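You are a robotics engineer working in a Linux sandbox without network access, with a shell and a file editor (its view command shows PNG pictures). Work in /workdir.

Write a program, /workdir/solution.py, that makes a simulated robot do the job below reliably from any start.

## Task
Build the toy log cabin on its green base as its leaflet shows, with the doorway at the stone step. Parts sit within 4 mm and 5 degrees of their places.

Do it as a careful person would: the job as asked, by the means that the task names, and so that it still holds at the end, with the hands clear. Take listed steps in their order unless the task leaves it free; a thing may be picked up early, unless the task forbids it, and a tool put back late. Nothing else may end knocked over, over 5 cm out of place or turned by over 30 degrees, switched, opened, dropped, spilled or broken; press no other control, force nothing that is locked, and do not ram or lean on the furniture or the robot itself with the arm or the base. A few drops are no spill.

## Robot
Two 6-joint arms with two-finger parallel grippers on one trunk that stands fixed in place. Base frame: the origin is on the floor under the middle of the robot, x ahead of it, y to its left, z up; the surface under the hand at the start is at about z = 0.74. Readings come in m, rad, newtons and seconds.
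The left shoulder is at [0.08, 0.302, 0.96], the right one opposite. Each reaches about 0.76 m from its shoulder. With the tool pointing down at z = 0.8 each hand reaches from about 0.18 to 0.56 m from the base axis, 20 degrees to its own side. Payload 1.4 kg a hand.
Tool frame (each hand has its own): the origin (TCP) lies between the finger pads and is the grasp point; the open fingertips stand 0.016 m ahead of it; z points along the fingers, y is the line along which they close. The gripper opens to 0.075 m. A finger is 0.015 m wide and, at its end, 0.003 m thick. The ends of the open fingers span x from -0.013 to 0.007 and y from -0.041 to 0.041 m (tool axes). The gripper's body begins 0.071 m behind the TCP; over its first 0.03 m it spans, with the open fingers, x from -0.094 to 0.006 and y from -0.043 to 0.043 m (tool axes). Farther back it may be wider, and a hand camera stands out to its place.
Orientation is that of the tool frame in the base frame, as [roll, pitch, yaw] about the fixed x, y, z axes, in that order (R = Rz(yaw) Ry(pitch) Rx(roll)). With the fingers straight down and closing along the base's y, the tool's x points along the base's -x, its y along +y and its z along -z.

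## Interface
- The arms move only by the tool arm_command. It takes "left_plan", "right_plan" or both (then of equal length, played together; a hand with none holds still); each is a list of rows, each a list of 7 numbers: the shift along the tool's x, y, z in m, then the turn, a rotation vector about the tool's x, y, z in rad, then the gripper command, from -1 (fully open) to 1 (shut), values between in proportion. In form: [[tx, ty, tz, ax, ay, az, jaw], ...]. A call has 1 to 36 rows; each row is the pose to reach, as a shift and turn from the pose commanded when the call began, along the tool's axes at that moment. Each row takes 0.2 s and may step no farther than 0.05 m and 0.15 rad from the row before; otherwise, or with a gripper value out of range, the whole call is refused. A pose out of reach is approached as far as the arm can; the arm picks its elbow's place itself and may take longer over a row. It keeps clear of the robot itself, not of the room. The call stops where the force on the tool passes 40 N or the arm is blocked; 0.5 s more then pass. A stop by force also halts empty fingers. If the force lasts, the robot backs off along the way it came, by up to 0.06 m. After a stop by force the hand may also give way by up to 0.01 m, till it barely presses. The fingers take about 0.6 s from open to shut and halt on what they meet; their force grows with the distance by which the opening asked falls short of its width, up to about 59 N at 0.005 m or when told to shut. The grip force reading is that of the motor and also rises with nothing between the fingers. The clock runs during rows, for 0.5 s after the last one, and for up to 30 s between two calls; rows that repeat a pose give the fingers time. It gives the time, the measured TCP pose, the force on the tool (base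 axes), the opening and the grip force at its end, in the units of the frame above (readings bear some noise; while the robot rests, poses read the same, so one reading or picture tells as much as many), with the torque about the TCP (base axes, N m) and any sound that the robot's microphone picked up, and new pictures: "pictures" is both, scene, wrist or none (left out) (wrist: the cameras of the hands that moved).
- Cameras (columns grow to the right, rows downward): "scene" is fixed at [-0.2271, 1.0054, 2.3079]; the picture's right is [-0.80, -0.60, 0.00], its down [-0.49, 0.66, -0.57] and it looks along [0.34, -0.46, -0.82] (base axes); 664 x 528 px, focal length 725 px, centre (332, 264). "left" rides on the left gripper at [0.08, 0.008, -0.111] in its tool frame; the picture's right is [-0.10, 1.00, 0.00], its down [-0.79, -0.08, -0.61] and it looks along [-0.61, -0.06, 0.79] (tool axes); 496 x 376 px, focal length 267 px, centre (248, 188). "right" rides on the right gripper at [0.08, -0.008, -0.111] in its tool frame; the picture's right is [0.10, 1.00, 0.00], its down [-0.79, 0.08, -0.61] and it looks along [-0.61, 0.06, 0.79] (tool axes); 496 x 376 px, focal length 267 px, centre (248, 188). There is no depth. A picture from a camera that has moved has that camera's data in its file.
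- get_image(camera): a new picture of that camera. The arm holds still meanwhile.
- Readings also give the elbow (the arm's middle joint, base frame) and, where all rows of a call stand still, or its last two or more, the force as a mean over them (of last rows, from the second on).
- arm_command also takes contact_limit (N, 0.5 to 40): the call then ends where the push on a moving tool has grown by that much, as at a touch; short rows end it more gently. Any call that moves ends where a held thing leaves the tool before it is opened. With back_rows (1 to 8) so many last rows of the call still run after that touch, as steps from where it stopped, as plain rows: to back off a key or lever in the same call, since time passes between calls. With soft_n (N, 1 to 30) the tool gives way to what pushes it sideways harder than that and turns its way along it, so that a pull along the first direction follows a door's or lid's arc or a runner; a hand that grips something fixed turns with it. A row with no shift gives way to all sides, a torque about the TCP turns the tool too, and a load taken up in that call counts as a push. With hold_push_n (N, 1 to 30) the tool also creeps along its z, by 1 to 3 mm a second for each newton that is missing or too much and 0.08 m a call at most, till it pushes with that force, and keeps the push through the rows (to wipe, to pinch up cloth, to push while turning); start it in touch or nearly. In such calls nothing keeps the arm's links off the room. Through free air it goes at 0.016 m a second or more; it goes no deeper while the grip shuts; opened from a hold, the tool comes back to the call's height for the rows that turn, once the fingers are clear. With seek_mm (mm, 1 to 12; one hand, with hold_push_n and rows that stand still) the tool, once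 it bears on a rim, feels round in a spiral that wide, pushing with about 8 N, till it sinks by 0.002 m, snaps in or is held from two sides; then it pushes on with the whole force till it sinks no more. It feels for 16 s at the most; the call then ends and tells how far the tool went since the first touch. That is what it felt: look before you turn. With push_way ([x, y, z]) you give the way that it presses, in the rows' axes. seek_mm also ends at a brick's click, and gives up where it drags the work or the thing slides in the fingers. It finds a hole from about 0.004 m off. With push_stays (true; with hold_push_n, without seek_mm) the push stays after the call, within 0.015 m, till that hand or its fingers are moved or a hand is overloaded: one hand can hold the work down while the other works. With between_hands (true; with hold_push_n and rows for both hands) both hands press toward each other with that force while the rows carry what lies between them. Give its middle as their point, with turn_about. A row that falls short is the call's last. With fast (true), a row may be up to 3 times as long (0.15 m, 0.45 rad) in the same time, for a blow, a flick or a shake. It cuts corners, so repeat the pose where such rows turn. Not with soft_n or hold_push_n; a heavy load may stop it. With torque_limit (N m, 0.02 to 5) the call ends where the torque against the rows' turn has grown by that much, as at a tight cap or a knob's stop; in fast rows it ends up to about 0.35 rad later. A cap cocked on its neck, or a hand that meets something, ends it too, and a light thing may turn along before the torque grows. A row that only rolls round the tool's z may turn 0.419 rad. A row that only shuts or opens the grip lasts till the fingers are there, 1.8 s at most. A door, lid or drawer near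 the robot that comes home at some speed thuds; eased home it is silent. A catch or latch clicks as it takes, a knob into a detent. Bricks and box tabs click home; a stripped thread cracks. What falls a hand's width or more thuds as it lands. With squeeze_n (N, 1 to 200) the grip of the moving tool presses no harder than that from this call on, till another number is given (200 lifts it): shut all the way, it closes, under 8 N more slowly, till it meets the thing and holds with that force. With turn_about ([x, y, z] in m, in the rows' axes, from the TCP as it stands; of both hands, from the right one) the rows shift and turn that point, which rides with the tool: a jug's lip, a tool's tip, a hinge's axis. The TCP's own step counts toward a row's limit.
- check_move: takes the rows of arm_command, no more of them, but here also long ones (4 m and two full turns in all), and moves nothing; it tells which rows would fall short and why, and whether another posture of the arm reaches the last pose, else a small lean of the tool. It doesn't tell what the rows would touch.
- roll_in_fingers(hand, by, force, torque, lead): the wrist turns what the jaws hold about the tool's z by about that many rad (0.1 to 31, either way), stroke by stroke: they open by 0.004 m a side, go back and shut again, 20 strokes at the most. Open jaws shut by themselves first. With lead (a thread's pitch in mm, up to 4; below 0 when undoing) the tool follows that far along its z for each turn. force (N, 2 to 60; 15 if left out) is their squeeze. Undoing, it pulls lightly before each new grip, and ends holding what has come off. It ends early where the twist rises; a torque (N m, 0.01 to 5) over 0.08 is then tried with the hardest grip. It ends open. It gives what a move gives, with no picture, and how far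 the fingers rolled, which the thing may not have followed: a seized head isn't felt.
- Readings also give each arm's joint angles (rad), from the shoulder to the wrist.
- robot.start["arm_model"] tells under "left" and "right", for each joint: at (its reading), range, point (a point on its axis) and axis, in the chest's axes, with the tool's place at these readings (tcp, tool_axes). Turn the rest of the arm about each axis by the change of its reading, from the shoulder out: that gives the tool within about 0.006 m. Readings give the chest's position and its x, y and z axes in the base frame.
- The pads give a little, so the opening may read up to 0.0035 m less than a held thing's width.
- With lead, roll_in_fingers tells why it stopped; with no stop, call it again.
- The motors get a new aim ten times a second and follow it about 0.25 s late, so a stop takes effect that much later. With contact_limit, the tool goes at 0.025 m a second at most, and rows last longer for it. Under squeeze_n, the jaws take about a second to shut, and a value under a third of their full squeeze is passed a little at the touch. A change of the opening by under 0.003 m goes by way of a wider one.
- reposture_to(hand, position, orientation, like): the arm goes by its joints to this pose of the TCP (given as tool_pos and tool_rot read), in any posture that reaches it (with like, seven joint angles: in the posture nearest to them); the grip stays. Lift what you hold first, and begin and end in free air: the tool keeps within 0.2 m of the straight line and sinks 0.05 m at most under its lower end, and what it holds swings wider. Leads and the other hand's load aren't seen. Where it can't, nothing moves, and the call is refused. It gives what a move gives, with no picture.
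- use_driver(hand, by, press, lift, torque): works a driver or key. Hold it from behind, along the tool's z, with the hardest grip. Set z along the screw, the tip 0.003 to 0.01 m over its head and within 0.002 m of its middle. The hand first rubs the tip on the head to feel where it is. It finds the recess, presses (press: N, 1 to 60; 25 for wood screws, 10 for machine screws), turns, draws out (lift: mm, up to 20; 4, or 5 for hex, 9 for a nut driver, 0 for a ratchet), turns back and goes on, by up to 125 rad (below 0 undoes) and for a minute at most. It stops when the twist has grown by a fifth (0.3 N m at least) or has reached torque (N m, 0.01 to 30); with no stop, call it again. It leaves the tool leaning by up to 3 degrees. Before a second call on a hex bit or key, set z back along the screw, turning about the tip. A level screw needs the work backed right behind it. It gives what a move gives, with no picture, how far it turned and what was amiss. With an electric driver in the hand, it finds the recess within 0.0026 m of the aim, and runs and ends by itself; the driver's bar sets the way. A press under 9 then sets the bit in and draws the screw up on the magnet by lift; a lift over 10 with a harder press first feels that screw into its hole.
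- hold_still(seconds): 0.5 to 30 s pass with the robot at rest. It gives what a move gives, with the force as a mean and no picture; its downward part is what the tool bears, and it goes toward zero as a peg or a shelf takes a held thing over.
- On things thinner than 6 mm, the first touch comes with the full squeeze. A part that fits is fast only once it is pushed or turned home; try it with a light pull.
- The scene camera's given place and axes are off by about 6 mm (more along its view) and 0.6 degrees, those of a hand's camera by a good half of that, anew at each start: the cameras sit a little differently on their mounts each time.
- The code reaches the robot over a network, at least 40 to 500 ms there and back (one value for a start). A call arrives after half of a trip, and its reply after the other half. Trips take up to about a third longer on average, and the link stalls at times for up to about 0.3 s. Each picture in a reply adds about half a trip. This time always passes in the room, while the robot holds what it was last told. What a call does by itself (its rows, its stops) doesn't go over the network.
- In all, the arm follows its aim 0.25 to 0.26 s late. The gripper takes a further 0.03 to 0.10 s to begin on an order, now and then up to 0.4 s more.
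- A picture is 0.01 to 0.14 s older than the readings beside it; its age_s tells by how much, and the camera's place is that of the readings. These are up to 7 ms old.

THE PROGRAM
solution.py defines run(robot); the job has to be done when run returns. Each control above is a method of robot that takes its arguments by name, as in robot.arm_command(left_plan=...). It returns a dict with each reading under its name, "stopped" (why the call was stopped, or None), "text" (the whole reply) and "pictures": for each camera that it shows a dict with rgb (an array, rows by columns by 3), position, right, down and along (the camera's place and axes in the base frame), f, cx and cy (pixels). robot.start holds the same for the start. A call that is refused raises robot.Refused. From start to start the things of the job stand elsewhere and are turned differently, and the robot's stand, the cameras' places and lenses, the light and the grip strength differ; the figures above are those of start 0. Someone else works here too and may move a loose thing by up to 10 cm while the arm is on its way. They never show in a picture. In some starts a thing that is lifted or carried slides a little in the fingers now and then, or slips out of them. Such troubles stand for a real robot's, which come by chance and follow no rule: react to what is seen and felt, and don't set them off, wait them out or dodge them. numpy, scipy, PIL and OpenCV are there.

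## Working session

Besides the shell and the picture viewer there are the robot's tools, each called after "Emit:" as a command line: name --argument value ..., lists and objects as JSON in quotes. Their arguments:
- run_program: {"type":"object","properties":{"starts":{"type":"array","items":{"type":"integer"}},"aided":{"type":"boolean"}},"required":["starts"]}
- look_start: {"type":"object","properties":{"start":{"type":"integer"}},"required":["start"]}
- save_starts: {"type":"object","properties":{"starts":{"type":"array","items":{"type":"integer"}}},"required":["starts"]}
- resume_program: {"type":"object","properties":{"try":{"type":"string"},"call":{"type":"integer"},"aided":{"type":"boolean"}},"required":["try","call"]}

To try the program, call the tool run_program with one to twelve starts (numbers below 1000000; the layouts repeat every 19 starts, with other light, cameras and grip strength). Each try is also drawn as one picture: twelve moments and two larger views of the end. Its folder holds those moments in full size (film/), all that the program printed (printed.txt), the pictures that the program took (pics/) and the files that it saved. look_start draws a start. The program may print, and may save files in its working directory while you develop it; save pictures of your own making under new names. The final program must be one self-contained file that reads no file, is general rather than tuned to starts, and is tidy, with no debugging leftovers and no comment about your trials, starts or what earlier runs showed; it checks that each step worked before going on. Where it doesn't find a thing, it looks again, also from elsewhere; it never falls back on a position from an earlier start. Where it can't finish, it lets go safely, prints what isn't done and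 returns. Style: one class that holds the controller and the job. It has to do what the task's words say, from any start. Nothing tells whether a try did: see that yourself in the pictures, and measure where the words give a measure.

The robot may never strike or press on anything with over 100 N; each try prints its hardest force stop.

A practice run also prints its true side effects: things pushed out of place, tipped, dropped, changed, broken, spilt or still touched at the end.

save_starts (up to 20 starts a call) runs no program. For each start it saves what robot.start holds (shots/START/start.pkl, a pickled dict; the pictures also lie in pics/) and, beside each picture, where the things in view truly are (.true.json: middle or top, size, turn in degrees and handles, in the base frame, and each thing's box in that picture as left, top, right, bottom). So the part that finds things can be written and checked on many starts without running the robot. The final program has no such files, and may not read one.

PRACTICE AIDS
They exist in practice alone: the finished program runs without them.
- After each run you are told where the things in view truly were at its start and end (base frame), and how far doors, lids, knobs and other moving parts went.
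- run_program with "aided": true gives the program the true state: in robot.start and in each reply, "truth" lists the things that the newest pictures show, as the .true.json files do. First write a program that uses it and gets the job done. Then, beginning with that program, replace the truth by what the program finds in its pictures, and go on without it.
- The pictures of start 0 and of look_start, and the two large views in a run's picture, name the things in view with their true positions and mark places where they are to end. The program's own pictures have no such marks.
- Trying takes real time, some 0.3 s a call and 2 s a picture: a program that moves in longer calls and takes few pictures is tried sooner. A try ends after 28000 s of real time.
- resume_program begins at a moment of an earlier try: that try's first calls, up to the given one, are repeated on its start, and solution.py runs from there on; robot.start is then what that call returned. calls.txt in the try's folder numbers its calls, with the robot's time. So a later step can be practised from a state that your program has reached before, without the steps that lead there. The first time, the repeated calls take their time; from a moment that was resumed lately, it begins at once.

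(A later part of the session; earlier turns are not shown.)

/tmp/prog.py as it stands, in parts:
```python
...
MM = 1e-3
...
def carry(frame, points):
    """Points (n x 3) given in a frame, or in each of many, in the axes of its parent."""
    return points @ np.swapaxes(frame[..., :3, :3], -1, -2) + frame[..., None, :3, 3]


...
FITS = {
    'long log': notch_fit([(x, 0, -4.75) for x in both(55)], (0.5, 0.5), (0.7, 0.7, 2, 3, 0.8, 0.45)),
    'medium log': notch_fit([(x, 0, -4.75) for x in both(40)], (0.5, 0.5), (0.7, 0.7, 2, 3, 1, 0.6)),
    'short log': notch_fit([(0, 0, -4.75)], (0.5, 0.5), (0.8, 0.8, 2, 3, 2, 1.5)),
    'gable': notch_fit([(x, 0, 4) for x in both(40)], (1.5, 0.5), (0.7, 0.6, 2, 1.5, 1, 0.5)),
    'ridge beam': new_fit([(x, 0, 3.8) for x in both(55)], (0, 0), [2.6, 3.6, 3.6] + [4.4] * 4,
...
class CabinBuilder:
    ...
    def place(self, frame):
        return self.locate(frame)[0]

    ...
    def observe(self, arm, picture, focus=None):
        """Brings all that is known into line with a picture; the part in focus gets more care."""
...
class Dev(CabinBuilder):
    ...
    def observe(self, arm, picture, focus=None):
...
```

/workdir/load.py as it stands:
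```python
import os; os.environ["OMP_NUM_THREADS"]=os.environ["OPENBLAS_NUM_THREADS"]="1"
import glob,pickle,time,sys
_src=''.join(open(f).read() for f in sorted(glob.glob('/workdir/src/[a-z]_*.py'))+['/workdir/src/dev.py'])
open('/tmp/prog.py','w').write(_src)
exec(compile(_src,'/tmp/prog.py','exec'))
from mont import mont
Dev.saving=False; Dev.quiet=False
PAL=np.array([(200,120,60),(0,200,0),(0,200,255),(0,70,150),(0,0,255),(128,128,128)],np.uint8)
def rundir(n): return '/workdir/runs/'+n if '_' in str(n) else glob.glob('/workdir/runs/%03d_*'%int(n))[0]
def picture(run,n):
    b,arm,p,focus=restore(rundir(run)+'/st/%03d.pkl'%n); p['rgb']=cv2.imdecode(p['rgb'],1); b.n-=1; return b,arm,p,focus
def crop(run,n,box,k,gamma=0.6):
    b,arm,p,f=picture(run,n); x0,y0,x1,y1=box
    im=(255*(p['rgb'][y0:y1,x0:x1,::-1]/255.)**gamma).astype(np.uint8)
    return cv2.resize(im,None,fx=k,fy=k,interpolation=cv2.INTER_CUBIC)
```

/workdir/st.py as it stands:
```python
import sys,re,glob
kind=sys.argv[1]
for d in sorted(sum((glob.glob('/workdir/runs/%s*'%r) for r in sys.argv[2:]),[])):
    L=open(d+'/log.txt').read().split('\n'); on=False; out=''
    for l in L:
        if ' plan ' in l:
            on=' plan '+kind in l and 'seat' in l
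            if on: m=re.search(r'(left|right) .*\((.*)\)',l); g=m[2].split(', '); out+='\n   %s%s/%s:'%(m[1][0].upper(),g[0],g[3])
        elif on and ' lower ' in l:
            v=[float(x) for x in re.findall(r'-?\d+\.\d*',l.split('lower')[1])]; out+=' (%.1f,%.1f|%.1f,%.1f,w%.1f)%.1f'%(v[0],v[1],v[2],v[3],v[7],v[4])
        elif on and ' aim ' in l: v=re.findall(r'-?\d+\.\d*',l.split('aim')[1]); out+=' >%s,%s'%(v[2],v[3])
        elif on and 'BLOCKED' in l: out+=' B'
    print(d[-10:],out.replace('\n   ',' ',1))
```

```bash
cd /workdir; python3 st.py ridge 028
```

```text
28_start84  L-14/0: (0.5,0.0|-0.5,-0.7,w-0.1)6.6 (0.4,0.3|-0.5,-0.2,w0.1)-1.0
28_start85  L-14/0: (0.3,-0.1|-3.6,-0.6,w0.0)7.5 (0.2,0.0|-0.5,-0.7,w0.0)-0.3
28_start86  L-14/0: (-0.1,-0.3|0.4,-1.1,w-0.3)8.5 (-0.5,0.3|-0.2,0.3,w-0.2)1.5
28_start87  L-14/30: (-0.7,-0.1|-1.0,0.6,w0.2)7.9 (-0.0,0.4|-1.3,-0.3,w0.0)6.3 >1.25,0.0 (-0.7,-0.1|-2.5,-0.6,w0.2)6.5 >-1.5,0.0 (0.4,0.1|-0.0,-0.2,w-0.2)6.3 >2.0,0.0 (-0.0,-0.4|-1.6,-1.2,w-0.3)13.8 >-2.0,0.0 (-0.2,0.0|-1.4,0.0,w0.0)10.1 >2.0,0.0 (0.2,0.2|-3.2,-0.3,w-0.0)11.1 >-2.25,0.25 (0.3,0.2|-2.1,-0.1,w0.2)8.8 (-1.0,-0.1|-3.2,-0.9,w0.2)8.1 >2.0,-0.25 (2.3,1.0|0.9,0.9,w0.1)1.9
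   L-14/20: (1.4,0.5|0.4,0.8,w-0.3)10.0 >0.0,-0.25 (-0.5,-0.2|-0.9,-0.1,w-0.2)11.5 >-0.5,0.0 (0.2,-0.0|-0.1,0.4,w-0.0)9.8 >-0.75,0.25 (-0.3,0.2|-0.6,0.5,w0.0)6.6 (0.2,0.2|-0.3,-0.3,w-0.3)4.1 >1.75,-0.5 (-0.3,0.9|-0.7,0.6,w-0.1)4.3 >-2.0,0.5 (0.5,-0.5|0.2,-0.7,w-0.0)4.4 >2.25,-0.5 (-0.6,0.1|-1.1,1.0,w0.1)7.1 (-0.4,0.8|-0.9,0.5,w-0.3)4.3 >-2.25,0.5 (2.1,0.1|1.6,0.4,w0.1)2.5
   L-14/20: (-0.4,-0.2|-0.3,1.0,w-0.1)4.7 (-1.5,0.3|-0.6,1.0,w0.1)-1.1
28_start88  L-14/10: (-0.5,-0.4|-0.8,-0.0,w0.3)8.8 (-0.6,-0.4|-1.3,-1.0,w0.1)7.2 >0.75,0.0 (-0.3,-0.1|-0.3,0.9,w-0.0)2.9 (-0.3,-0.3|0.5,0.3,w0.1)2.0
28_start89  L-14/0: (-0.6,-0.5|-5.8,-0.4,w0.5)10.5 >0.0,0.25 (-0.2,0.1|-0.5,-1.3,w-0.1)6.2 (0.3,-0.4|-0.5,-1.4,w-0.3)-0.5
28_start90  L-14/20: (-0.1,0.3|-0.3,1.1,w0.1)6.9 (-0.3,0.5|-0.5,1.0,w-0.0)0.2
28_start91  R-14/20: (-0.4,0.2|-0.7,0.7,w0.1)7.3 (-0.1,0.6|-0.5,0.3,w-0.1)4.4 >1.25,0.0 (0.2,-0.5|-0.3,-0.5,w0.2)5.3 >-1.5,0.0 (0.4,0.1|-0.2,-0.1,w-0.0)5.2 >-2.0,0.0 (0.0,0.0|-0.7,0.5,w0.1)7.9 (0.1,0.8|-0.7,0.3,w-0.3)5.0 >1.5,0.0 (-0.3,0.7|-0.8,0.1,w0.0)4.7 >2.25,0.0 (0.1,0.1|-0.6,-0.0,w-0.1)5.2 >-0.5,0.0 (0.3,0.4|-0.0,0.9,w-0.1)6.3 (0.6,0.8|0.7,0.5,w0.1)1.8
   R-14/10: (0.4,0.0|-0.7,0.7,w0.1)10.1 >0.0,0.0 (0.1,0.1|-2.6,-0.4,w0.1)14.6 >-0.25,-0.25 (-0.0,0.1|-2.4,-0.3,w-0.1)14.5 >0.25,0.25 (-0.2,0.3|-0.8,0.9,w-0.1)9.3 >-0.25,-0.75 (-0.2,0.2|-2.6,-0.2,w0.1)14.8 >0.25,0.75 (-1.1,-0.8|-3.9,-1.1,w-0.0)14.3 >0.5,1.0 (-0.5,-0.0|-1.6,0.2,w-0.1)8.5 (-0.6,0.3|-0.5,0.0,w-0.3)1.0
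   R-14/10: (-0.7,-0.3|-0.6,0.8,w0.2)9.3 >0.25,0.25 (0.3,0.2|-1.3,0.6,w0.1)8.7 (0.3,0.4|-0.2,0.2,w-0.2)4.3 >-0.75,0.25 (0.4,0.0|-0.8,0.6,w-0.1)7.6 (0.5,-0.3|0.7,0.3,w-0.0)-0.2
28_start92  L-14/30: (0.5,-0.1|0.5,0.6,w0.1)8.4 (-0.1,0.4|-0.2,0.7,w0.2)1.6 >1.25,0.0 (0.1,0.5|0.7,0.2,w0.3)5.8 >-1.5,0.0 (0.7,-0.6|2.0,-1.1,w0.5)8.9 >-2.0,0.0 (0.8,-0.4|1.2,0.5,w0.1)6.8 (0.4,-0.1|5.8,-0.1,w0.2)4.8 >1.75,0.0 (-0.1,-0.1|0.8,0.7,w0.2)6.5 (0.2,-0.2|1.2,-0.1,w0.2)5.6 >-2.25,0.0 B (-0.3,0.5|-0.1,0.2,w-0.3)1.3
   R-14/30: (-0.3,0.3|-0.4,0.7,w0.3)8.3 (0.1,0.4|-0.4,-0.1,w-0.3)5.0 >-1.25,0.0 (0.3,0.1|0.8,0.7,w0.0)0.4
28_start93  L-14/10: (0.3,0.4|0.1,-0.4,w0.1)6.7 (0.4,-0.1|-0.2,-0.5,w-0.0)0.1
28_start94  R-14/45: (-0.3,0.4|5.0,1.7,w0.1)15.1 >0.0,-0.25 (0.7,-0.2|1.3,-0.3,w-0.2)7.7 (-0.2,0.1|8.0,1.5,w-0.5)3.8 >1.5,-0.25 (0.2,-0.3|4.5,1.1,w-0.3)4.9 >-1.75,-0.25 (0.5,-0.0|1.0,-0.2,w-0.3)8.1 (1.2,-1.2|7.1,0.4,w-0.5)5.2 >-2.0,-0.25 (0.6,0.1|3.5,0.8,w0.1)5.4 >2.0,0.0 (0.1,-0.0|2.5,0.7,w0.0)5.3 >-2.5,-0.25 (-0.1,-0.1|3.2,0.3,w-0.5)10.5 >1.5,-0.25 (-0.7,0.2|5.4,-3.3,w0.4)4.7 >0.0,0.0 (-0.4,-0.5|5.0,-2.7,w0.5)4.7
   R-14/20: (1.1,-0.8|1.0,-1.3,w-0.3)5.9 (0.6,-0.5|1.5,-0.0,w-0.0)4.4 >-1.0,0.0 (0.1,-0.3|1.1,-0.3,w-0.1)4.3 >1.5,0.0 (-0.5,-0.0|-0.2,0.2,w-0.1)4.0 >-1.75,0.0 (0.5,0.3|1.2,-0.9,w-0.2)5.8 (0.2,-0.7|1.2,-0.1,w-0.2)4.4 >2.0,0.0 (0.1,-0.1|0.6,0.1,w0.1)4.7 >-1.75,0.0 (0.3,-0.3|0.8,0.0,w-0.2)4.6 >0.75,0.0 (0.4,-0.2|0.5,-0.9,w-0.1)6.1 (-0.1,-1.0|0.3,-0.7,w-0.2)3.9 >-2.5,0.0 (-1.3,0.4|-0.1,1.5,w-0.3)3.9
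   L-14/20: (0.2,-0.1|1.6,-0.4,w-0.0)15.0 >0.0,0.0 (-0.1,0.0|1.3,-0.6,w-0.1)14.8 >0.0,0.0 (-0.3,-0.1|1.3,-0.5,w0.1)15.1 >-0.25,0.5 (0.1,-0.3|0.7,0.7,w0.2)7.4 (0.2,0.2|-0.0,0.8,w0.1)0.7
28_start95  L0/30:
   L0/30: (-0.2,0.3|-2.7,-0.5,w-0.3)12.3 >0.0,-1.0 (0.1,0.2|0.8,-1.5,w0.3)11.9 >0.0,1.25 (0.0,-0.1|-1.5,-0.6,w-0.1)12.7 >0.0,-1.5 (0.3,0.2|-2.3,-0.7,w-0.1)14.5 >0.0,1.75 (-0.5,-0.1|-3.0,-1.4,w-0.1)14.4 >0.0,0.0 (1.1,0.6|0.4,1.8,w0.1)3.5 (0.2,0.2|-0.8,-1.0,w-0.1)3.9 >-0.25,-2.25 (0.3,-0.2|-2.1,-1.9,w0.1)14.3 >-0.25,0.0 (0.1,0.1|-0.9,0.7,w-0.4)0.1
   R-14/10: (-0.4,-0.2|-1.3,0.0,w0.2)9.6 >0.0,0.25 B (-1.0,-1.0|-0.3,-1.0,w0.5)1.6
   L-14/10: (0.7,0.3|1.6,-0.8,w0.2)8.9 (0.4,-1.0|0.4,-0.7,w0.0)2.1
   L-14/0: (-0.9,0.4|-0.5,0.1,w-0.8)9.4 >0.0,-0.25 (-0.2,0.2|-6.7,1.4,w-0.1)9.1 (0.3,-0.4|-0.2,0.5,w-0.1)4.1 >-0.75,-0.25 (-0.4,-0.3|0.2,0.2,w0.1)4.0 >1.5,-0.25 (-0.1,0.5|0.5,-0.2,w-0.1)8.4 (-1.4,0.1|-0.8,1.2,w-0.1)6.3 >1.75,-0.25 (-0.8,0.1|-0.5,1.3,w-0.0)6.3 >2.25,-0.25 (-1.3,-0.1|-0.4,1.0,w0.1)6.5 >2.5,-0.25 (0.1,0.4|0.4,-0.1,w0.0)7.7 (-0.6,-0.8|0.0,0.5,w0.2)6.7 >-1.75,-0.25 (1.7,3.3|2.2,1.0,w-0.2)3.1
   R-14/20: (-0.3,0.1|-0.4,-0.3,w0.0)9.5 >0.0,0.0 (0.8,0.1|-1.7,1.0,w-0.0)16.5 >0.0,-0.25 (-0.2,-0.1|-0.5,-0.1,w-0.0)6.2 (0.1,-0.5|-0.8,-0.2,w-0.1)5.8 >-1.75,-0.25 (-0.6,0.3|-1.3,0.1,w0.0)8.4 (-0.3,-0.5|-0.7,-0.1,w-0.0)5.2 >1.5,-0.25 (0.4,-0.3|-0.5,-0.1,w0.0)3.7 >-0.5,-0.25 (0.4,0.7|0.1,0.8,w-0.2)4.7 >-1.75,-0.25 (0.1,-0.5|-0.5,-0.4,w-0.0)5.3 (-0.1,-0.6|-0.6,-0.2,w-0.1)5.4 >2.0,0.0 (1.4,-0.1|1.1,-0.2,w-0.1)1.1
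   L-14/0: (-0.2,0.9|-0.1,2.5,w-0.1)14.1 >0.0,-0.25 (-0.4,-0.2|1.2,-0.3,w0.2)8.4 (0.2,-1.0|0.6,-0.1,w-0.3)3.6 >-0.75,0.0 (0.3,0.1|-0.3,-0.5,w-0.2)1.1
```

```bash
cd /workdir; cat > rg.py <<'EOF'
from load import *
import re
for run in sys.argv[1:]:
    on=False; print('==',run)
    for l in open(rundir(run)+'/log.txt'):
        w=l.split()
        if w[2]=='plan':
            on=w[3]=='ridge' and 'seat' in l
            if on: print(l.strip())
        if on and w[2]=='seated': print('     ',l.strip()[:110])
        if on and w[2]=='lower':
            n=int(w[1][1:]); b,arm,p,f=picture(run,n); b.quiet=True; b.observe(arm,p,f)
            B=inv(b.place(b.base)); gs=sorted([q for q in b.parts if q.kind=='gable' and q.seat],key=lambda q:q.due[0,3])
            r=carry(B@b.place(f),FITS['ridge beam']['bearings'])/MM; r=r[r[:,0].argsort()]-[[-55,0,111.3],[55,0,111.3]]
            g=np.array([carry(B@b.place(q),np.array([[0,0,39.1*MM]]))[0]/MM for q in gs])-[[-55,0,111.3],[55,0,111.3]]
            print(w[0],w[1],'gab',g[0],g[1],[round(float(q.support),2) for q in gs],'rid',r[0],r[1],'dx',(r-g)[:,0])
EOF
python3 rg.py 028_start87 028_start91 > /tmp/a.txt & python3 rg.py 028_start94 028_start95 028_start92 > /tmp/b.txt; wait; cat /tmp/a.txt /tmp/b.txt
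```

```text
== 028_start87
c345 p150 plan ridge beam left 1.5 [0.663, 0.411] (-14, 0, 0, 30, 0, 0) seat 14
c362 p156 gab [-1.  -0.6  0.2] [-1.3 -1.1  0. ] [0.83, 0.64] rid [-0.1 -1.4  8.3] [-0.1 -1.4  7.4] dx [0.9 1.2]
c370 p158 gab [-0.9 -0.5  0.2] [-1.6 -1.2  0.1] [0.86, 0.67] rid [ 0.  -0.1  6.5] [ 0.  -0.8  6.2] dx [1.  1.6]
c383 p163 gab [-1.  -0.1  0.3] [-2.3 -1.   0.1] [0.84, 0.67] rid [-0.4  0.4  6.3] [-0.4 -0.2  6.7] dx [0.6 1.9]
c391 p166 gab [-1.2  0.1  0.3] [-2.4 -0.9  0.1] [0.84, 0.64] rid [-0.2  0.6  6.6] [-0.2 -0.7  6.1] dx [1.  2.2]
c405 p171 gab [-1.6  0.1  0.3] [-2.7 -0.7  0.1] [0.88, 0.64] rid [-2.3  1.4 15.9] [-2.4  0.1 11.7] dx [-0.8  0.3]
c415 p174 gab [-1.7  0.2  0.3] [-2.7 -0.7  0.1] [0.81, 0.61] rid [ 1.2  0.2 10.2] [ 1.2 -0.7  9.9] dx [2.9 3.9]
c430 p178 gab [-1.9  0.3  0.3] [-1.8 -1.5  0.1] [0.91, 0.56] rid [-0.7  0.7 11.3] [-0.7 -1.3 10.8] dx [1.2 1.2]
c443 p182 gab [-1.6  0.4  0.3] [-2.3 -2.2  0.1] [0.96, 0.6] rid [2.4 0.1 8.4] [ 2.4 -2.1  9.1] dx [4.  4.7]
c471 p186 gab [-1.1  0.8  0.3] [-1.8 -2.3  0.1] [0.93, 0.65] rid [4.  1.3 7.4] [ 3.9 -1.4  8.8] dx [5.1 5.7]
c479 p190 gab [-0.8  0.8  0.4] [-1.3 -2.3  0.1] [0.96, 0.64] rid [ -17.  -160.2 -106. ] [ -19.3 -138.1 -105.9] dx [-16.2 -18. ]
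      c482 p192 seated gable [-2.4 -0.4 -0.7  0.3 -0.  -1.3] [-0.733, -0.668] 0.77
      c482 p192 seated gable [ 2.1 -0.5 -1.3 -0.1 -0.4 -1.6] [-1.435, -0.927] 0.92
c482 p192 plan ridge beam left 2.3 [0.35, 0.04] (-14, 0, 0, 20, 0, 0) seat 14
c506 p199 gab [0.5 1.2 0. ] [ 0.2 -2.6 -0.3] [0.76, 0.67] rid [-0.   0.8 10.5] [-0.1 -3.5  9.4] dx [-0.5 -0.3]
c516 p202 gab [-0.4  0.9 -0. ] [-0.1 -2.6 -0.3] [0.86, 0.69] rid [ 1.   1.7 14.2] [ 0.8 -2.4  8.6] dx [1.4 0.9]
c525 p205 gab [-0.2  0.9 -0. ] [-0.2 -2.6 -0.3] [0.85, 0.68] rid [0.4 0.4 9.5] [ 0.3 -3.1 10. ] dx [0.5 0.6]
c533 p208 gab [-0.3  0.7 -0. ] [-0.1 -2.8 -0.3] [0.73, 0.69] rid [ 1.1 -0.1  6.3] [ 1.1 -3.5  6.8] dx [1.4 1.2]
c539 p210 gab [-0.1  0.7 -0. ] [-0.3 -2.8 -0.3] [0.77, 0.68] rid [0.9 0.9 3.6] [ 0.8 -3.1  4.5] dx [1.  1.1]
c554 p215 gab [-0.3  1.1 -0. ] [-0.2 -2.8 -0.3] [0.86, 0.73] rid [-1.3  1.3  3.9] [-1.4 -2.9  4.7] dx [-1.  -1.2]
c563 p218 gab [-0.4  1.2 -0. ] [-0.3 -2.6 -0.2] [0.77, 0.71] rid [1.5 1.4 4.1] [ 1.4 -2.4  4.7] dx [1.8 1.7]
c582 p223 gab [-0.3  1.3 -0. ] [-0.3 -2.6 -0.2] [0.84, 0.7] rid [-1.5  0.9  7.1] [-1.5 -2.8  7.1] dx [-1.1 -1.2]
c588 p225 gab [ 0.   1.4 -0. ] [ 0.2 -2.5 -0.2] [0.84, 0.68] rid [-1.1  1.9  4.5] [-1.2 -2.6  4. ] dx [-1.1 -1.4]
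c596 p229 gab [-0.1  1.4  0. ] [-0.  -2.5 -0.2] [0.77, 0.68] rid [  20.4 -172.5 -105. ] [  18.2 -150.4 -105.7] dx [20.6 18.2]
      c599 p231 seated gable [-2.3 -1.  -1.   0.3 -0.1 -2.2] [-1.362, -1.269] 0.79
      c599 p231 seated gable [ 2.8 -1.5 -1.7 -0.2 -0.4 -1. ] [-1.693, -1.183] 0.87
      c600 p232 seated gable [ 2.6 -1.6 -1.5  0.3 -0.2 -0.8] [-1.433, -1.196] 0.86
c600 p232 plan ridge beam left 4.3 [0.351, -0.002] (-14, 0, 0, 20, 0, 0) seat 14
c618 p238 gab [ 1.   1.4 -0.1] [ 0.2 -2.3 -0.1] [0.74, 0.65] rid [1.  0.6 5.8] [ 0.9 -3.3  3.6] dx [0.  0.7]
c635 p242 gab [ 0.2  1.5 -0.1] [-0.1 -2.4 -0.2] [0.79, 0.73] rid [ 0.6  0.6 -1.4] [ 0.6 -3.1 -0.8] dx [0.4 0.7]
      c639 p244 seated ridge beam [-0.5  0.5 -0.7 -0.4  0.2 -0.6] [-0.457, -0.844] 0.78
      c640 p245 seated ridge beam [-0.9 -0.1 -0.5 -0.1  0.  -0.6] [-0.505, -0.504] 0.72
== 028_start91
c301 p137 plan ridge beam right 0.3 [0.426, 0.12] (-14, 0, 0, 20, 0, 0) seat 14
c315 p142 gab [-0.9 -0.6  0.1] [-1.   0.8  0. ] [0.44, 0.73] rid [-0.3 -1.3  6.8] [-0.3  0.2  7.8] dx [0.6 0.7]
c322 p144 gab [-0.9 -0.5  0.1] [-1.1  0.8  0. ] [0.45, 0.68] rid [-0.5 -0.8  3.7] [-0.5  0.5  5.1] dx [0.4 0.6]
c330 p147 gab [-0.8 -0.1  0.1] [-0.9  1.1  0.1] [0.45, 0.66] rid [-1.8  0.2  4.9] [-1.8  1.8  5.6] dx [-1.  -0.9]
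c345 p151 gab [-0.7  0.1  0.1] [-0.6  1.4  0.1] [0.36, 0.6] rid [1.  0.2 5. ] [1.  1.5 5.4] dx [1.7 1.6]
c354 p154 gab [-0.5  0.2  0.1] [-0.5  1.5  0. ] [0.36, 0.65] rid [ 2.2 -0.4  8.2] [2.2 1.1 7.6] dx [2.7 2.7]
c360 p156 gab [-0.4  0.2  0.1] [-0.5  1.1  0. ] [0.34, 0.62] rid [2.2 0.3 5. ] [2.2 0.5 5. ] dx [2.6 2.7]
c369 p159 gab [-0.4 -0.2  0.1] [-0.4  0.2  0.1] [0.3, 0.57] rid [-1.1 -0.2  5.1] [-1.1  0.3  4.4] dx [-0.7 -0.7]
c379 p162 gab [-0.3 -0.2  0.1] [-0.3  0.5  0.1] [0.4, 0.62] rid [-2.   0.1  5. ] [-2.   0.7  5.3] dx [-1.7 -1.6]
c388 p166 gab [-0.2 -0.8  0.1] [-0.2 -0.5  0. ] [0.35, 0.59] rid [ 0.3 -1.6  6. ] [ 0.3 -1.6  6.7] dx [0.4 0.5]
c395 p168 gab [ 0.1 -0.8  0.1] [-0.2 -0.7  0. ] [0.35, 0.6] rid [-0.3 -1.5  1.4] [-0.3 -1.1  2.2] dx [-0.3 -0.1]
      c400 p171 seated ridge beam [-2.2 -1.2  1.2  0.   3.7 -0.5] [4.771, -2.391] 0.84
      c401 p172 seated ridge beam [-2.3 -0.6  1.8  1.4  3.1 -0.2] [4.804, -1.151] 0.64
c401 p172 plan ridge beam right 0.0 [0.469, -0.079] (-14, 0, 0, 10, 0, 0) seat 14
c421 p178 gab [ 1.5  0.2 -0.1] [ 0.7 -0.8 -0.1] [0.61, 0.72] rid [ 1.8 -0.5  9.3] [ 1.8 -1.4 10.8] dx [0.3 1. ]
c429 p181 gab [ 1.7  0.3 -0.1] [ 0.6 -0.8 -0.1] [0.57, 0.71] rid [ 3.7  0.5 13.9] [ 3.7 -0.4 15.2] dx [2.  3.1]
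c436 p184 gab [ 1.8  0.4 -0.1] [ 0.7 -0.7 -0.1] [0.6, 0.66] rid [ 3.9  0.9 14.6] [ 3.9 -0.3 14.5] dx [2.2 3.2]
c441 p186 gab [ 1.9  0.4 -0.2] [ 0.9 -0.7 -0.1] [0.59, 0.65] rid [ 2.  -0.6  9.7] [ 2.  -2.   8.9] dx [0.1 1.1]
c460 p191 gab [ 2.1  0.4 -0.2] [ 0.9 -0.9 -0.1] [0.58, 0.56] rid [ 4.4  1.2 14.9] [ 4.4  0.1 14.7] dx [2.3 3.5]
c484 p196 gab [ 2.1  0.4 -0.2] [ 1.1 -0.8 -0.1] [0.59, 0.66] rid [ 5.2  0.8 13.3] [ 5.2 -0.5 15.2] dx [3.1 4.1]
c507 p201 gab [ 2.1  0.3 -0.3] [ 1.3 -1.1 -0.1] [0.62, 0.69] rid [ 2.8 -0.8  9.2] [ 2.8 -2.3  7.8] dx [0.8 1.5]
c516 p204 gab [ 1.3 -0.4 -0.3] [ 1.1 -1.6 -0.1] [0.74, 0.62] rid [ 1.3 -1.   1.7] [ 1.3 -2.7  0.2] dx [-0.1  0.1]
      c524 p208 seated ridge beam [-0.8  1.5 -0.6  0.7  0.2  0.1] [-0.318, -0.752] 0.9
      c525 p209 seated ridge beam [-0.9  0.8 -1.6  1.3 -0.1  0.3] [-1.67, -1.414] 0.68
c731 p266 plan ridge beam right 0.0 [0.47, -0.082] (-14, 0, 0, 10, 0, 0) seat 14
c749 p272 gab [ 1.2 -2.3 -0.6] [ 2.2 -2.5 -0.6] [0.56, 0.69] rid [ 2.2 -3.3  7.9] [ 2.2 -3.2 10. ] dx [1. 0.]
c758 p275 gab [ 1.3 -2.8 -0.6] [ 2.  -3.1 -0.5] [0.66, 0.68] rid [ 2.7 -3.8  8.2] [ 2.7 -3.9  8.5] dx [1.4 0.7]
c764 p277 gab [ 1.3 -3.1 -0.5] [ 2.1 -3.2 -0.5] [0.65, 0.72] rid [ 1.7 -3.4  4.5] [ 1.7 -3.9  3.5] dx [ 0.4 -0.4]
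c772 p280 gab [ 1.2 -3.4 -0.5] [ 2.  -3.4 -0.5] [0.6, 0.66] rid [ 3.1 -4.1  7. ] [ 3.1 -4.4  7.5] dx [1.9 1.1]
c778 p282 gab [ 1.  -3.5 -0.5] [ 1.6 -2.8 -0.5] [0.61, 0.63] rid [ 1.4 -4.   0.2] [ 1.4 -3.4 -1.1] dx [ 0.4 -0.2]
      c784 p285 seated ridge beam [-0.   1.3 -0.7  0.7  0.1  0.1] [-0.311, -0.586] 0.87
      c785 p286 seated ridge beam [-0.6  0.9 -1.7  1.5 -1.1  0.9] [-2.604, -0.469] 0.72
== 028_start94
c283 p133 plan ridge beam right 7.0 [0.584, -0.042] (-14, 0, 0, 45, 0, 0) seat 14
c307 p141 gab [ 0.4  0.3 -0.2] [ 0.6  0.2 -0.3] [0.68, 0.77] rid [-4.4 -1.4 16. ] [-4.5 -1.3 14.1] dx [-4.8 -5.1]
c319 p145 gab [ 0.2  0.6 -0.2] [ 0.3  0.6 -0.3] [0.66, 0.45] rid [-0.9  1.3  8.2] [-1.   0.9  7. ] dx [-1.2 -1.3]
c325 p147 gab [-0.1  0.6 -0.2] [ 0.3  0.  -0.3] [0.41, 0.05] rid [-7.7 -0.   5.5] [-7.8 -1.6  2. ] dx [-7.6 -8.1]
c332 p150 gab [-0.7  0.9 -0.1] [-0.1 -0.1 -0.3] [0.5, 0.07] rid [-6.2  0.4  6.4] [-6.3 -1.2  3.2] dx [-5.5 -6.2]
c348 p154 gab [-0.3  1.3 -0.2] [-1.   0.6 -0.4] [0.66, 0.29] rid [0.1 2.  7.3] [0.1 0.7 8.7] dx [0.4 1. ]
c368 p158 gab [-0.6  1.4 -0.2] [-1.2  0.1 -0.4] [0.47, 0.34] rid [-6.2  1.7  5.9] [-6.2 -0.5  4.2] dx [-5.6 -5.1]
c377 p162 gab [-1.1  1.3 -0.3] [-1.3 -0.5 -0.4] [0.73, 0.32] rid [-2.7  0.6  5.7] [-2.7 -1.   4.8] dx [-1.6 -1.4]
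c386 p165 gab [-1.4  1.2 -0.3] [-1.5 -1.  -0.4] [0.76, 0.51] rid [-6.   0.6  5.5] [-6.  -1.5  4.7] dx [-4.6 -4.4]
c399 p169 gab [-1.6  1.3 -0.3] [-1.5 -0.6 -0.5] [0.51, 0.62] rid [-2.2  1.9 11. ] [-2.2 -1.   9.6] dx [-0.6 -0.7]
c407 p173 gab [-2.   1.4 -0.3] [-1.8 -0.6 -0.4] [0.0, 0.15] rid [ -12.   123.7 -100.5] [ -32.7  187.7 -105.6] dx [-10.  -30.9]
c412 p175 gab [-2.   1.4 -0.3] [-1.8 -0.6 -0.4] [0.0, 0.15] rid [ -11.3  123.4 -100.5] [ -32.1  187.5 -105.6] dx [ -9.3 -30.2]
      c415 p177 seated gable [ 1.3  3.7 -1.   0.6  0.   0.2] [-1.69, -1.703] 0.51
      c416 p178 seated gable [ 0.9  3.9  0.1  1.6 -0.2  0.3] [-0.793, -0.456] 0.64
      c416 p178 seated gable [ 1.1 -2.1 -0.8  0.1 -0.2 -0. ] [-0.819, -0.511] 0.81
c445 p186 plan ridge beam right 2.3 [0.397, -0.239] (-14, 0, 0, 20, 0, 0) seat 14
c469 p193 gab [-1.5  1.6  0.2] [-2.8  0.1 -0.1] [0.55, 0.49] rid [-3.   3.2  6.5] [-3.1  1.1  5.4] dx [-1.5 -0.3]
c475 p195 gab [-1.2  1.7  0.2] [-2.9  0.4 -0.1] [0.57, 0.6] rid [-3.5  1.8  5. ] [-3.5  0.4  3.9] dx [-2.3 -0.6]
c485 p199 gab [-1.2  1.5  0.1] [-2.9  0.3 -0.1] [0.63, 0.62] rid [-2.1  1.9  4.5] [-2.2  0.6  4.1] dx [-0.9  0.7]
c493 p202 gab [-1.3  1.2  0.1] [-2.9  0.4 -0.1] [0.5, 0.61] rid [-3.4  1.1  4.7] [-3.4  0.2  3.2] dx [-2.  -0.5]
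c502 p205 gab [-1.3  1.4  0.1] [-2.6  0.6 -0.1] [0.65, 0.57] rid [-1.4  2.4  5.5] [-1.4  1.3  6.1] dx [-0.1  1.2]
c510 p208 gab [-1.7  1.3  0.1] [-3.   0.6 -0.1] [0.51, 0.63] rid [-1.7  1.5  4.6] [-1.7  0.4  4.2] dx [-0.   1.2]
c518 p211 gab [-1.6  0.9  0.1] [-2.5  0.6 -0.2] [0.54, 0.51] rid [-4.6  0.6  5. ] [-4.6  0.5  4.5] dx [-3.  -2.1]
c527 p215 gab [-1.8  0.7  0.1] [-2.9  0.4 -0.2] [0.49, 0.63] rid [-1.4  0.8  4.7] [-1.4  0.1  4.6] dx [0.5 1.5]
c536 p218 gab [-1.7  1.1  0. ] [-2.5  0.9 -0.2] [0.6, 0.54] rid [-3.3  2.   6.4] [-3.3  1.7  5.8] dx [-1.6 -0.9]
c543 p220 gab [-1.4  1.2  0. ] [-2.6  1.1 -0.2] [0.53, 0.66] rid [-3.   2.1  5.5] [-3.   1.6  2.4] dx [-1.5 -0.4]
c551 p224 gab [-1.5  1.2  0. ] [-2.5  1.1 -0.2] [0.62, 0.66] rid [ -27.7 -172.7 -103.6] [ -28.1 -163.4 -103.6] dx [-26.3 -25.6]
      c554 p226 seated gable [ 1.9  2.4  0.3 -0.2  0.1  0.1] [-0.607, -0.78] 0.56
      c554 p226 seated gable [-0.9 -2.9 -0.7 -0.1 -0.1 -0.4] [-0.5, -0.333] 0.83
c554 p226 plan ridge beam left 0.3 [0.431, 0.081] (-14, 0, 0, 20, 0, 0) seat 14
c581 p233 gab [-1.8  2.   0.4] [-2.6  1.  -0.1] [0.48, 0.62] rid [-3.8  2.6 15.2] [-3.8  1.5 14.7] dx [-2.  -1.1]
c594 p238 gab [-2.   2.1  0.2] [-2.5  1.1 -0.1] [0.57, 0.66] rid [-3.5  3.  14.6] [-3.5  1.8 15. ] dx [-1.6 -1.1]
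c614 p243 gab [-2.1  2.2  0.1] [-2.3  1.2 -0.1] [0.56, 0.67] rid [-3.5  2.8 14.6] [-3.5  2.  15.6] dx [-1.4 -1.2]
c629 p248 gab [-2.3  2.1  0.1] [-2.2  1.2 -0.1] [0.5, 0.49] rid [-2.7  1.   6.5] [-2.7  0.5  8.2] dx [-0.4 -0.5]
c650 p252 gab [-2.7  2.2  0. ] [-2.3  1.2 -0.1] [0.56, 0.48] rid [-2.3  1.2  0. ] [-2.3  0.3  1.3] dx [ 0.4 -0. ]
      c658 p256 seated ridge beam [ 1.5 -1.9  3.2 -0.7  2.7 -0.3] [5.774, 0.602] 0.78
      c659 p257 seated ridge beam [ 2.7 -1.2  0.2  1.9  1.2 -1.3] [1.374, -1.015] 0.76
      c660 p258 seated ridge beam [ 2.4 -2.2 -0.7 -0.4 -0.3 -0.2] [-0.998, -0.415] 0.66
== 028_start95
c310 p133 plan ridge beam left 6.3 [0.656, 0.389] (0, 0, 90, 30, 0, 0) seat 14
c319 p136 plan ridge beam left 5.6 [0.651, 0.401] (0, 0, 90, 30, 0, 0) seat 14
c341 p143 gab [-1.4  0.3  0.1] [-1.1  0.4 -0. ] [0.66, 0.4] rid [-3.6  0.2 15.4] [-3.8 -0.3  9.3] dx [-2.2 -2.7]
c355 p148 gab [ 0.4 -0.4  0.1] [-0.1  0.2 -0.1] [0.63, 0.21] rid [ 0.9 -3.   9.8] [ 0.8 -1.8 13.9] dx [0.5 1. ]
c367 p152 gab [ 0.  -0.7  0.1] [-1.8 -0.3 -0.1] [0.52, 0.61] rid [-2.1  0.1 15.3] [-2.2  0.3 10.2] dx [-2.1 -0.5]
c383 p157 gab [-0.2 -1.1 -0. ] [-1.9 -0.8 -0.3] [0.56, 0.56] rid [-3.3 -3.1 14.5] [-3.3 -3.  14.3] dx [-3.2 -1.4]
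c397 p161 gab [-0.3 -1.3 -0.1] [-2.  -1.2 -0.3] [0.55, 0.63] rid [-4.2 -0.9 14.5] [-4.2 -0.9 14.2] dx [-3.9 -2.2]
c415 p166 gab [-0.9 -1.4 -0.1] [-1.6 -1.4 -0.4] [0.17, 0.71] rid [-0.7  0.3  4.3] [-0.8  0.5  2.6] dx [0.2 0.8]
c422 p168 gab [-1.  -1.3 -0.1] [-2.2 -1.3 -0.4] [0.52, 0.65] rid [-2.3 -2.   5. ] [-2.3 -2.3  2.6] dx [-1.3 -0.1]
c440 p173 gab [-1.  -1.7 -0.2] [-2.4 -1.6 -0.5] [0.55, 0.61] rid [-4.1 -5.8 14.4] [-4.1 -5.5 14. ] dx [-3.1 -1.7]
c449 p177 gab [-1.3 -2.  -0.2] [-2.5 -1.6 -0.5] [0.48, 0.68] rid [ -89.5  -54.6 -107.9] [-191.3 -164.3 -107.9] dx [ -88.2 -188.8]
      c452 p179 seated gable [-2.1  1.3 -0.7  0.6 -0.1 -0.1] [-0.659, -0.464] 0.8
      c452 p179 seated gable [ 1.3 -3.6  0.  -1.  -0.6 -0.7] [-0.262, 0.54] 0.65
      c453 p180 seated gable [ 1.4 -2.7 -0.6 -0.6 -0.2  0. ] [-0.598, -0.313] 0.81
c453 p180 plan ridge beam right 0.4 [0.429, -0.039] (-14, 0, 0, 10, 0, 0) seat 14
c484 p187 gab [-1.3 -2.  -0.3] [-2.4 -1.4 -0.2] [0.89, 0.7] rid [-2.9 -2.3 11.6] [-3.  -1.3  7.4] dx [-1.7 -0.6]
c508 p194 gab [-1.3 -2.  -0.2] [-2.5 -1.3 -0.2] [0.36, 0.73] rid [-118.9  -66.1 -106.3] [-165.7 -156.2 -106.6] dx [-117.5 -163.2]
      c511 p196 seated gable [-1.5  1.6 -0.3  0.5 -0.4 -0.1] [-0.468, 0.061] 0.75
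      c511 p196 seated gable [ 1.1 -2.6 -0.5 -0.  -0.1  0.2] [-0.507, -0.318] 0.74
c511 p196 plan ridge beam left 2.0 [0.43, -0.041] (-14, 0, 0, 10, 0, 0) seat 14
c529 p202 gab [-1.  -1.3 -0.2] [-2.6 -0.7  0.1] [0.64, 0.57] rid [-3.3 -0.7 10.1] [-3.3  0.3  7.7] dx [-2.3 -0.7]
c540 p205 gab [-0.5 -1.  -0.3] [-2.  -0.5  0. ] [0.6, 0.53] rid [-1.7 -0.3  2. ] [-1.7  0.2  2.3] dx [-1.2  0.3]
      c544 p207 seated ridge beam [ 1.6  0.2  0.9  0.7  1.8 -0.1] [2.608, -0.817] 0.94
      c545 p208 seated ridge beam [-0.4  0.4  1.9 -0.   1.3 -0.8] [3.275, 0.707] 0.87
      c546 p209 seated ridge beam [ 0.1  0.1  1.9 -0.4  2.5 -0.2] [4.357, -0.375] 0.91
c546 p209 plan ridge beam left 2.0 [0.331, 0.11] (-14, 0, 0, 0, 0, 0) seat 14
c567 p216 gab [-0.4 -0.3 -0.3] [-0.8  0.9 -0. ] [0.61, 0.3] rid [-0.   0.6  9.5] [-0.   0.1  9.2] dx [0.3 0.8]
c576 p219 gab [ 0.2 -0.5 -0.3] [0.2 1.3 0. ] [0.58, 0.17] rid [ 6.7 -1.3  6.5] [ 6.6  0.4 11.5] dx [6.6 6.4]
c593 p223 gab [ 0.3 -1.1 -0.4] [-1.3  0.8  0. ] [0.66, 0.4] rid [-0.1 -1.3  5.3] [-0.2  0.5  2.6] dx [-0.5  1.2]
c600 p226 gab [ 0.2 -1.2 -0.4] [-1.4  1.3  0. ] [0.6, 0.73] rid [ 0.1 -1.2  4.6] [0.  1.4 3.1] dx [-0.2  1.4]
c613 p230 gab [ 0.1 -0.8 -0.4] [-1.7  1.6 -0. ] [0.64, 0.65] rid [-2.8 -0.3  8.1] [-2.8  2.   8.4] dx [-2.9 -1.1]
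c641 p234 gab [ 0.4 -1.2 -0.4] [ 0.2  1.2 -0. ] [0.63, 0.63] rid [-0.5 -2.   4.9] [-0.6  0.1  7.4] dx [-0.9 -0.7]
c655 p239 gab [ 0.5 -1.6 -0.5] [ 0.6  0.8 -0. ] [0.65, 0.9] rid [-0.7 -2.6  5.3] [-0.8 -0.3  7.1] dx [-1.2 -1.4]
c679 p244 gab [ 0.6 -2.  -0.5] [ 1.   0.4 -0.1] [0.64, 0.92] rid [-1. -3.  6.] [-1.  -0.3  6.6] dx [-1.6 -2. ]
c688 p247 gab [ 0.5 -1.7 -0.5] [ 1.4  0.8 -0.1] [0.65, 0.85] rid [-1.9 -1.4  8.5] [-2.   1.2  6.7] dx [-2.4 -3.3]
c695 p249 gab [ 0.7 -1.7 -0.5] [ 1.8  0.6 -0.1] [0.64, 0.9] rid [-1.2 -2.2  6.8] [-1.2  0.5  6.3] dx [-2. -3.]
c703 p253 gab [ 0.7 -1.8 -0.5] [ 1.7  0.7 -0.1] [0.66, 0.85] rid [-165.9   12.2 -104.5] [-213.6  -78.5 -105.2] dx [-166.6 -215.3]
      c706 p255 seated gable [-1.2 -0.4 -0.6  0.5 -0.1  1. ] [-0.492, -0.29] 0.62
      c706 p255 seated gable [-1.   1.3 -0.7  0.4 -0.   1. ] [-0.557, -0.489] 0.9
c706 p255 plan ridge beam right 2.3 [0.348, -0.082] (-14, 0, 0, 20, 0, 0) seat 14
c730 p262 gab [ 0.4 -1.1 -0.3] [ 1.1  0.8 -0.2] [0.81, 0.58] rid [ 1.1 -0.8  8.3] [ 1.   1.3 10.6] dx [ 0.6 -0.1]
c746 p266 gab [-0.3 -1.  -0.2] [ 0.9  0.8 -0.1] [0.89, 0.63] rid [ 2.  -1.8 15.1] [ 1.9 -0.1 17.7] dx [2.2 1. ]
c759 p271 gab [-0.3 -0.8 -0.2] [ 0.9  1.1 -0.1] [0.81, 0.6] rid [ 0.8 -0.3  5.4] [0.7 1.6 7. ] dx [ 1.1 -0.2]
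c763 p272 gab [-0.4 -0.8 -0.2] [ 0.9  1.3 -0.1] [0.94, 0.58] rid [ 1.  -0.2  5.2] [1.  1.7 6.4] dx [1.4 0. ]
c768 p275 gab [-0.5 -0.7 -0.1] [ 0.8  1.4 -0.1] [0.82, 0.66] rid [ 3.2 -0.5  7.8] [3.1 1.7 9. ] dx [3.7 2.4]
c772 p276 gab [-0.5 -0.7 -0.1] [ 0.7  1.5 -0.1] [0.89, 0.67] rid [ 2.5 -0.3  5. ] [2.5 1.8 5.4] dx [3.  1.8]
c788 p281 gab [-0.4 -1.1 -0.1] [ 1.1  1.2 -0. ] [0.81, 0.62] rid [-0.7 -0.8  2.6] [-0.8  1.5  4.7] dx [-0.3 -1.9]
c795 p284 gab [-0.8 -1.1 -0.1] [ 1.  1. -0.] [0.93, 0.66] rid [ 0.5 -1.4  5.2] [0.5 0.3 4.1] dx [ 1.3 -0.4]
c812 p289 gab [-0.8 -0.8 -0. ] [ 0.6  1.5 -0. ] [0.86, 0.67] rid [ 2.2 -0.1  5.4] [2.2 2.1 5.3] dx [3.  1.5]
c816 p290 gab [-0.7 -0.8 -0. ] [ 0.7  1.6 -0. ] [0.86, 0.64] rid [ 2.3 -0.3  5.5] [2.3 2.  5.3] dx [3.  1.6]
c823 p294 gab [-0.7 -0.3  0. ] [ 0.7  1.7 -0. ] [0.55, 0.65] rid [-118.9  -64.5 -106.6] [-166.6 -155.2 -106.9] dx [-118.2 -167.3]
      c826 p296 seated gable [ 0.7  0.2  0.2  0.1 -0.3  1.1] [0.166, 0.582] 0.85
      c827 p297 seated gable [-1.9  1.1 -0.4  0.1 -0.   0.6] [-0.368, -0.345] 0.58
c827 p297 plan ridge beam left 4.0 [0.43, -0.04] (-14, 0, 0, 0, 0, 0) seat 14
c852 p304 gab [ 1.1  0.  -0.4] [ 1.9  2.4 -0.1] [0.63, 0.28] rid [ 1.8 -2.2 15. ] [ 1.7 -0.1 13. ] dx [ 0.6 -0.2]
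c861 p307 gab [ 1.7  0.6 -0.5] [ 1.   2.6 -0.2] [0.68, 0.95] rid [0.3 1.  9. ] [0.2 3.3 7.6] dx [-1.4 -0.8]
c871 p310 gab [ 1.6  0.6 -0.5] [ 0.9  2.7 -0.2] [0.63, 0.91] rid [0.7 1.2 4.4] [0.7 2.7 2.5] dx [-0.9 -0.2]
c878 p313 gab [ 1.6  0.3 -0.5] [ 1.6  2.5 -0.3] [0.63, 0.88] rid [2.6 0.9 0.3] [2.6 2.7 1.5] dx [1. 1.]
      c886 p317 seated ridge beam [-0.9 -0.7 -0.6  0.1  0.5  0.4] [0.071, -0.894] 0.88
      c887 p318 seated ridge beam [-1.2 -0.5 -0.8  0.  -0.6  0.1] [-1.165, -0.048] 0.82
== 028_start92
c300 p143 plan ridge beam left 1.0 [0.613, 0.261] (-14, 0, 0, 30, 0, 0) seat 14
c323 p150 gab [-0.6 -0.  -0.1] [ 0.3 -0.4  0. ] [0.74, 0.63] rid [0.4 0.4 9.2] [0.4 0.1 7.6] dx [0.9 0.1]
c337 p154 gab [-0.6 -0.1 -0.1] [ 0.3 -0.4  0. ] [0.72, 0.58] rid [-0.2  0.2  2.9] [-0.2  0.3  0.2] dx [ 0.4 -0.5]
c350 p159 gab [-0.7 -0.1 -0.1] [ 0.2 -0.7 -0. ] [0.54, 0.59] rid [ 1.8 -0.5  6.7] [ 1.8 -0.4  4.9] dx [2.4 1.6]
c377 p164 gab [-0.5  0.4 -0.1] [ 0.2 -1.3 -0. ] [0.62, 0.45] rid [ 0.4 -1.5  9.6] [ 0.4 -2.1  8.2] dx [0.9 0.1]
c394 p169 gab [-0.6  0.5 -0. ] [ 0.6 -1.2 -0. ] [0.63, 0.67] rid [-0.7  0.6  8.3] [-0.7 -0.8  5.4] dx [-0.1 -1.4]
c417 p173 gab [-0.3 -0.9 -0. ] [ 1.3 -1.6 -0. ] [0.62, 0.35] rid [ 4.2 -1.5  4.8] [ 4.2 -1.8  4.9] dx [4.6 3. ]
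c431 p177 gab [-0.4 -1.2 -0. ] [ 0.8 -2.1 -0.1] [0.68, 0.63] rid [ 2.9 -1.   8.3] [ 2.8 -1.4  4.7] dx [3.3 2. ]
c445 p180 gab [-0.1 -1.5 -0. ] [ 0.8 -2.6 -0.1] [0.58, 0.61] rid [ 3.4 -2.2  6.2] [ 3.4 -2.9  5. ] dx [3.5 2.5]
c473 p187 gab [-0.7 -1.7 -0.1] [ 0.6 -2.8 -0.1] [1.0, 0.59] rid [-105.8   10.2 -106.3] [-206.3  -99.4 -106.9] dx [-105.1 -206.9]
      c476 p189 seated gable [-1.8 -0.4 -0.7 -1.   0.1 -0.4] [-0.616, -0.694] 0.89
      c476 p189 seated gable [ 2.4  0.8 -0.9 -0.2  0.2  0.1] [-0.966, -1.308] 0.67
c476 p189 plan ridge beam right 1.0 [0.351, -0.04] (-14, 0, 0, 30, 0, 0) seat 14
c503 p196 gab [-1.1 -2.1 -0.1] [ 0.1 -3.   0.1] [0.6, 0.58] rid [-0.  -3.   9.8] [-0.  -3.4  6.9] dx [ 1.1 -0.1]
c509 p198 gab [-1.1 -2.1 -0.1] [ 0.2 -3.   0.1] [0.43, 0.59] rid [ 0.  -1.5  5.5] [-0.  -3.1  4.5] dx [ 1.2 -0.2]
c518 p201 gab [-1.1 -2.1 -0. ] [-0.1 -3.   0.1] [0.51, 0.54] rid [-0.1 -2.6  1.2] [-0.1 -3.5 -0.4] dx [1. 0.]
      c525 p205 seated ridge beam [-0.7  0.8 -0.6  2.  -0.2 -0.2] [-0.729, -0.389] 0.74
      c526 p206 seated ridge beam [-0.4  0.7 -0.7  2.1  0.3 -0.6] [-0.373, -0.957] 0.81
```

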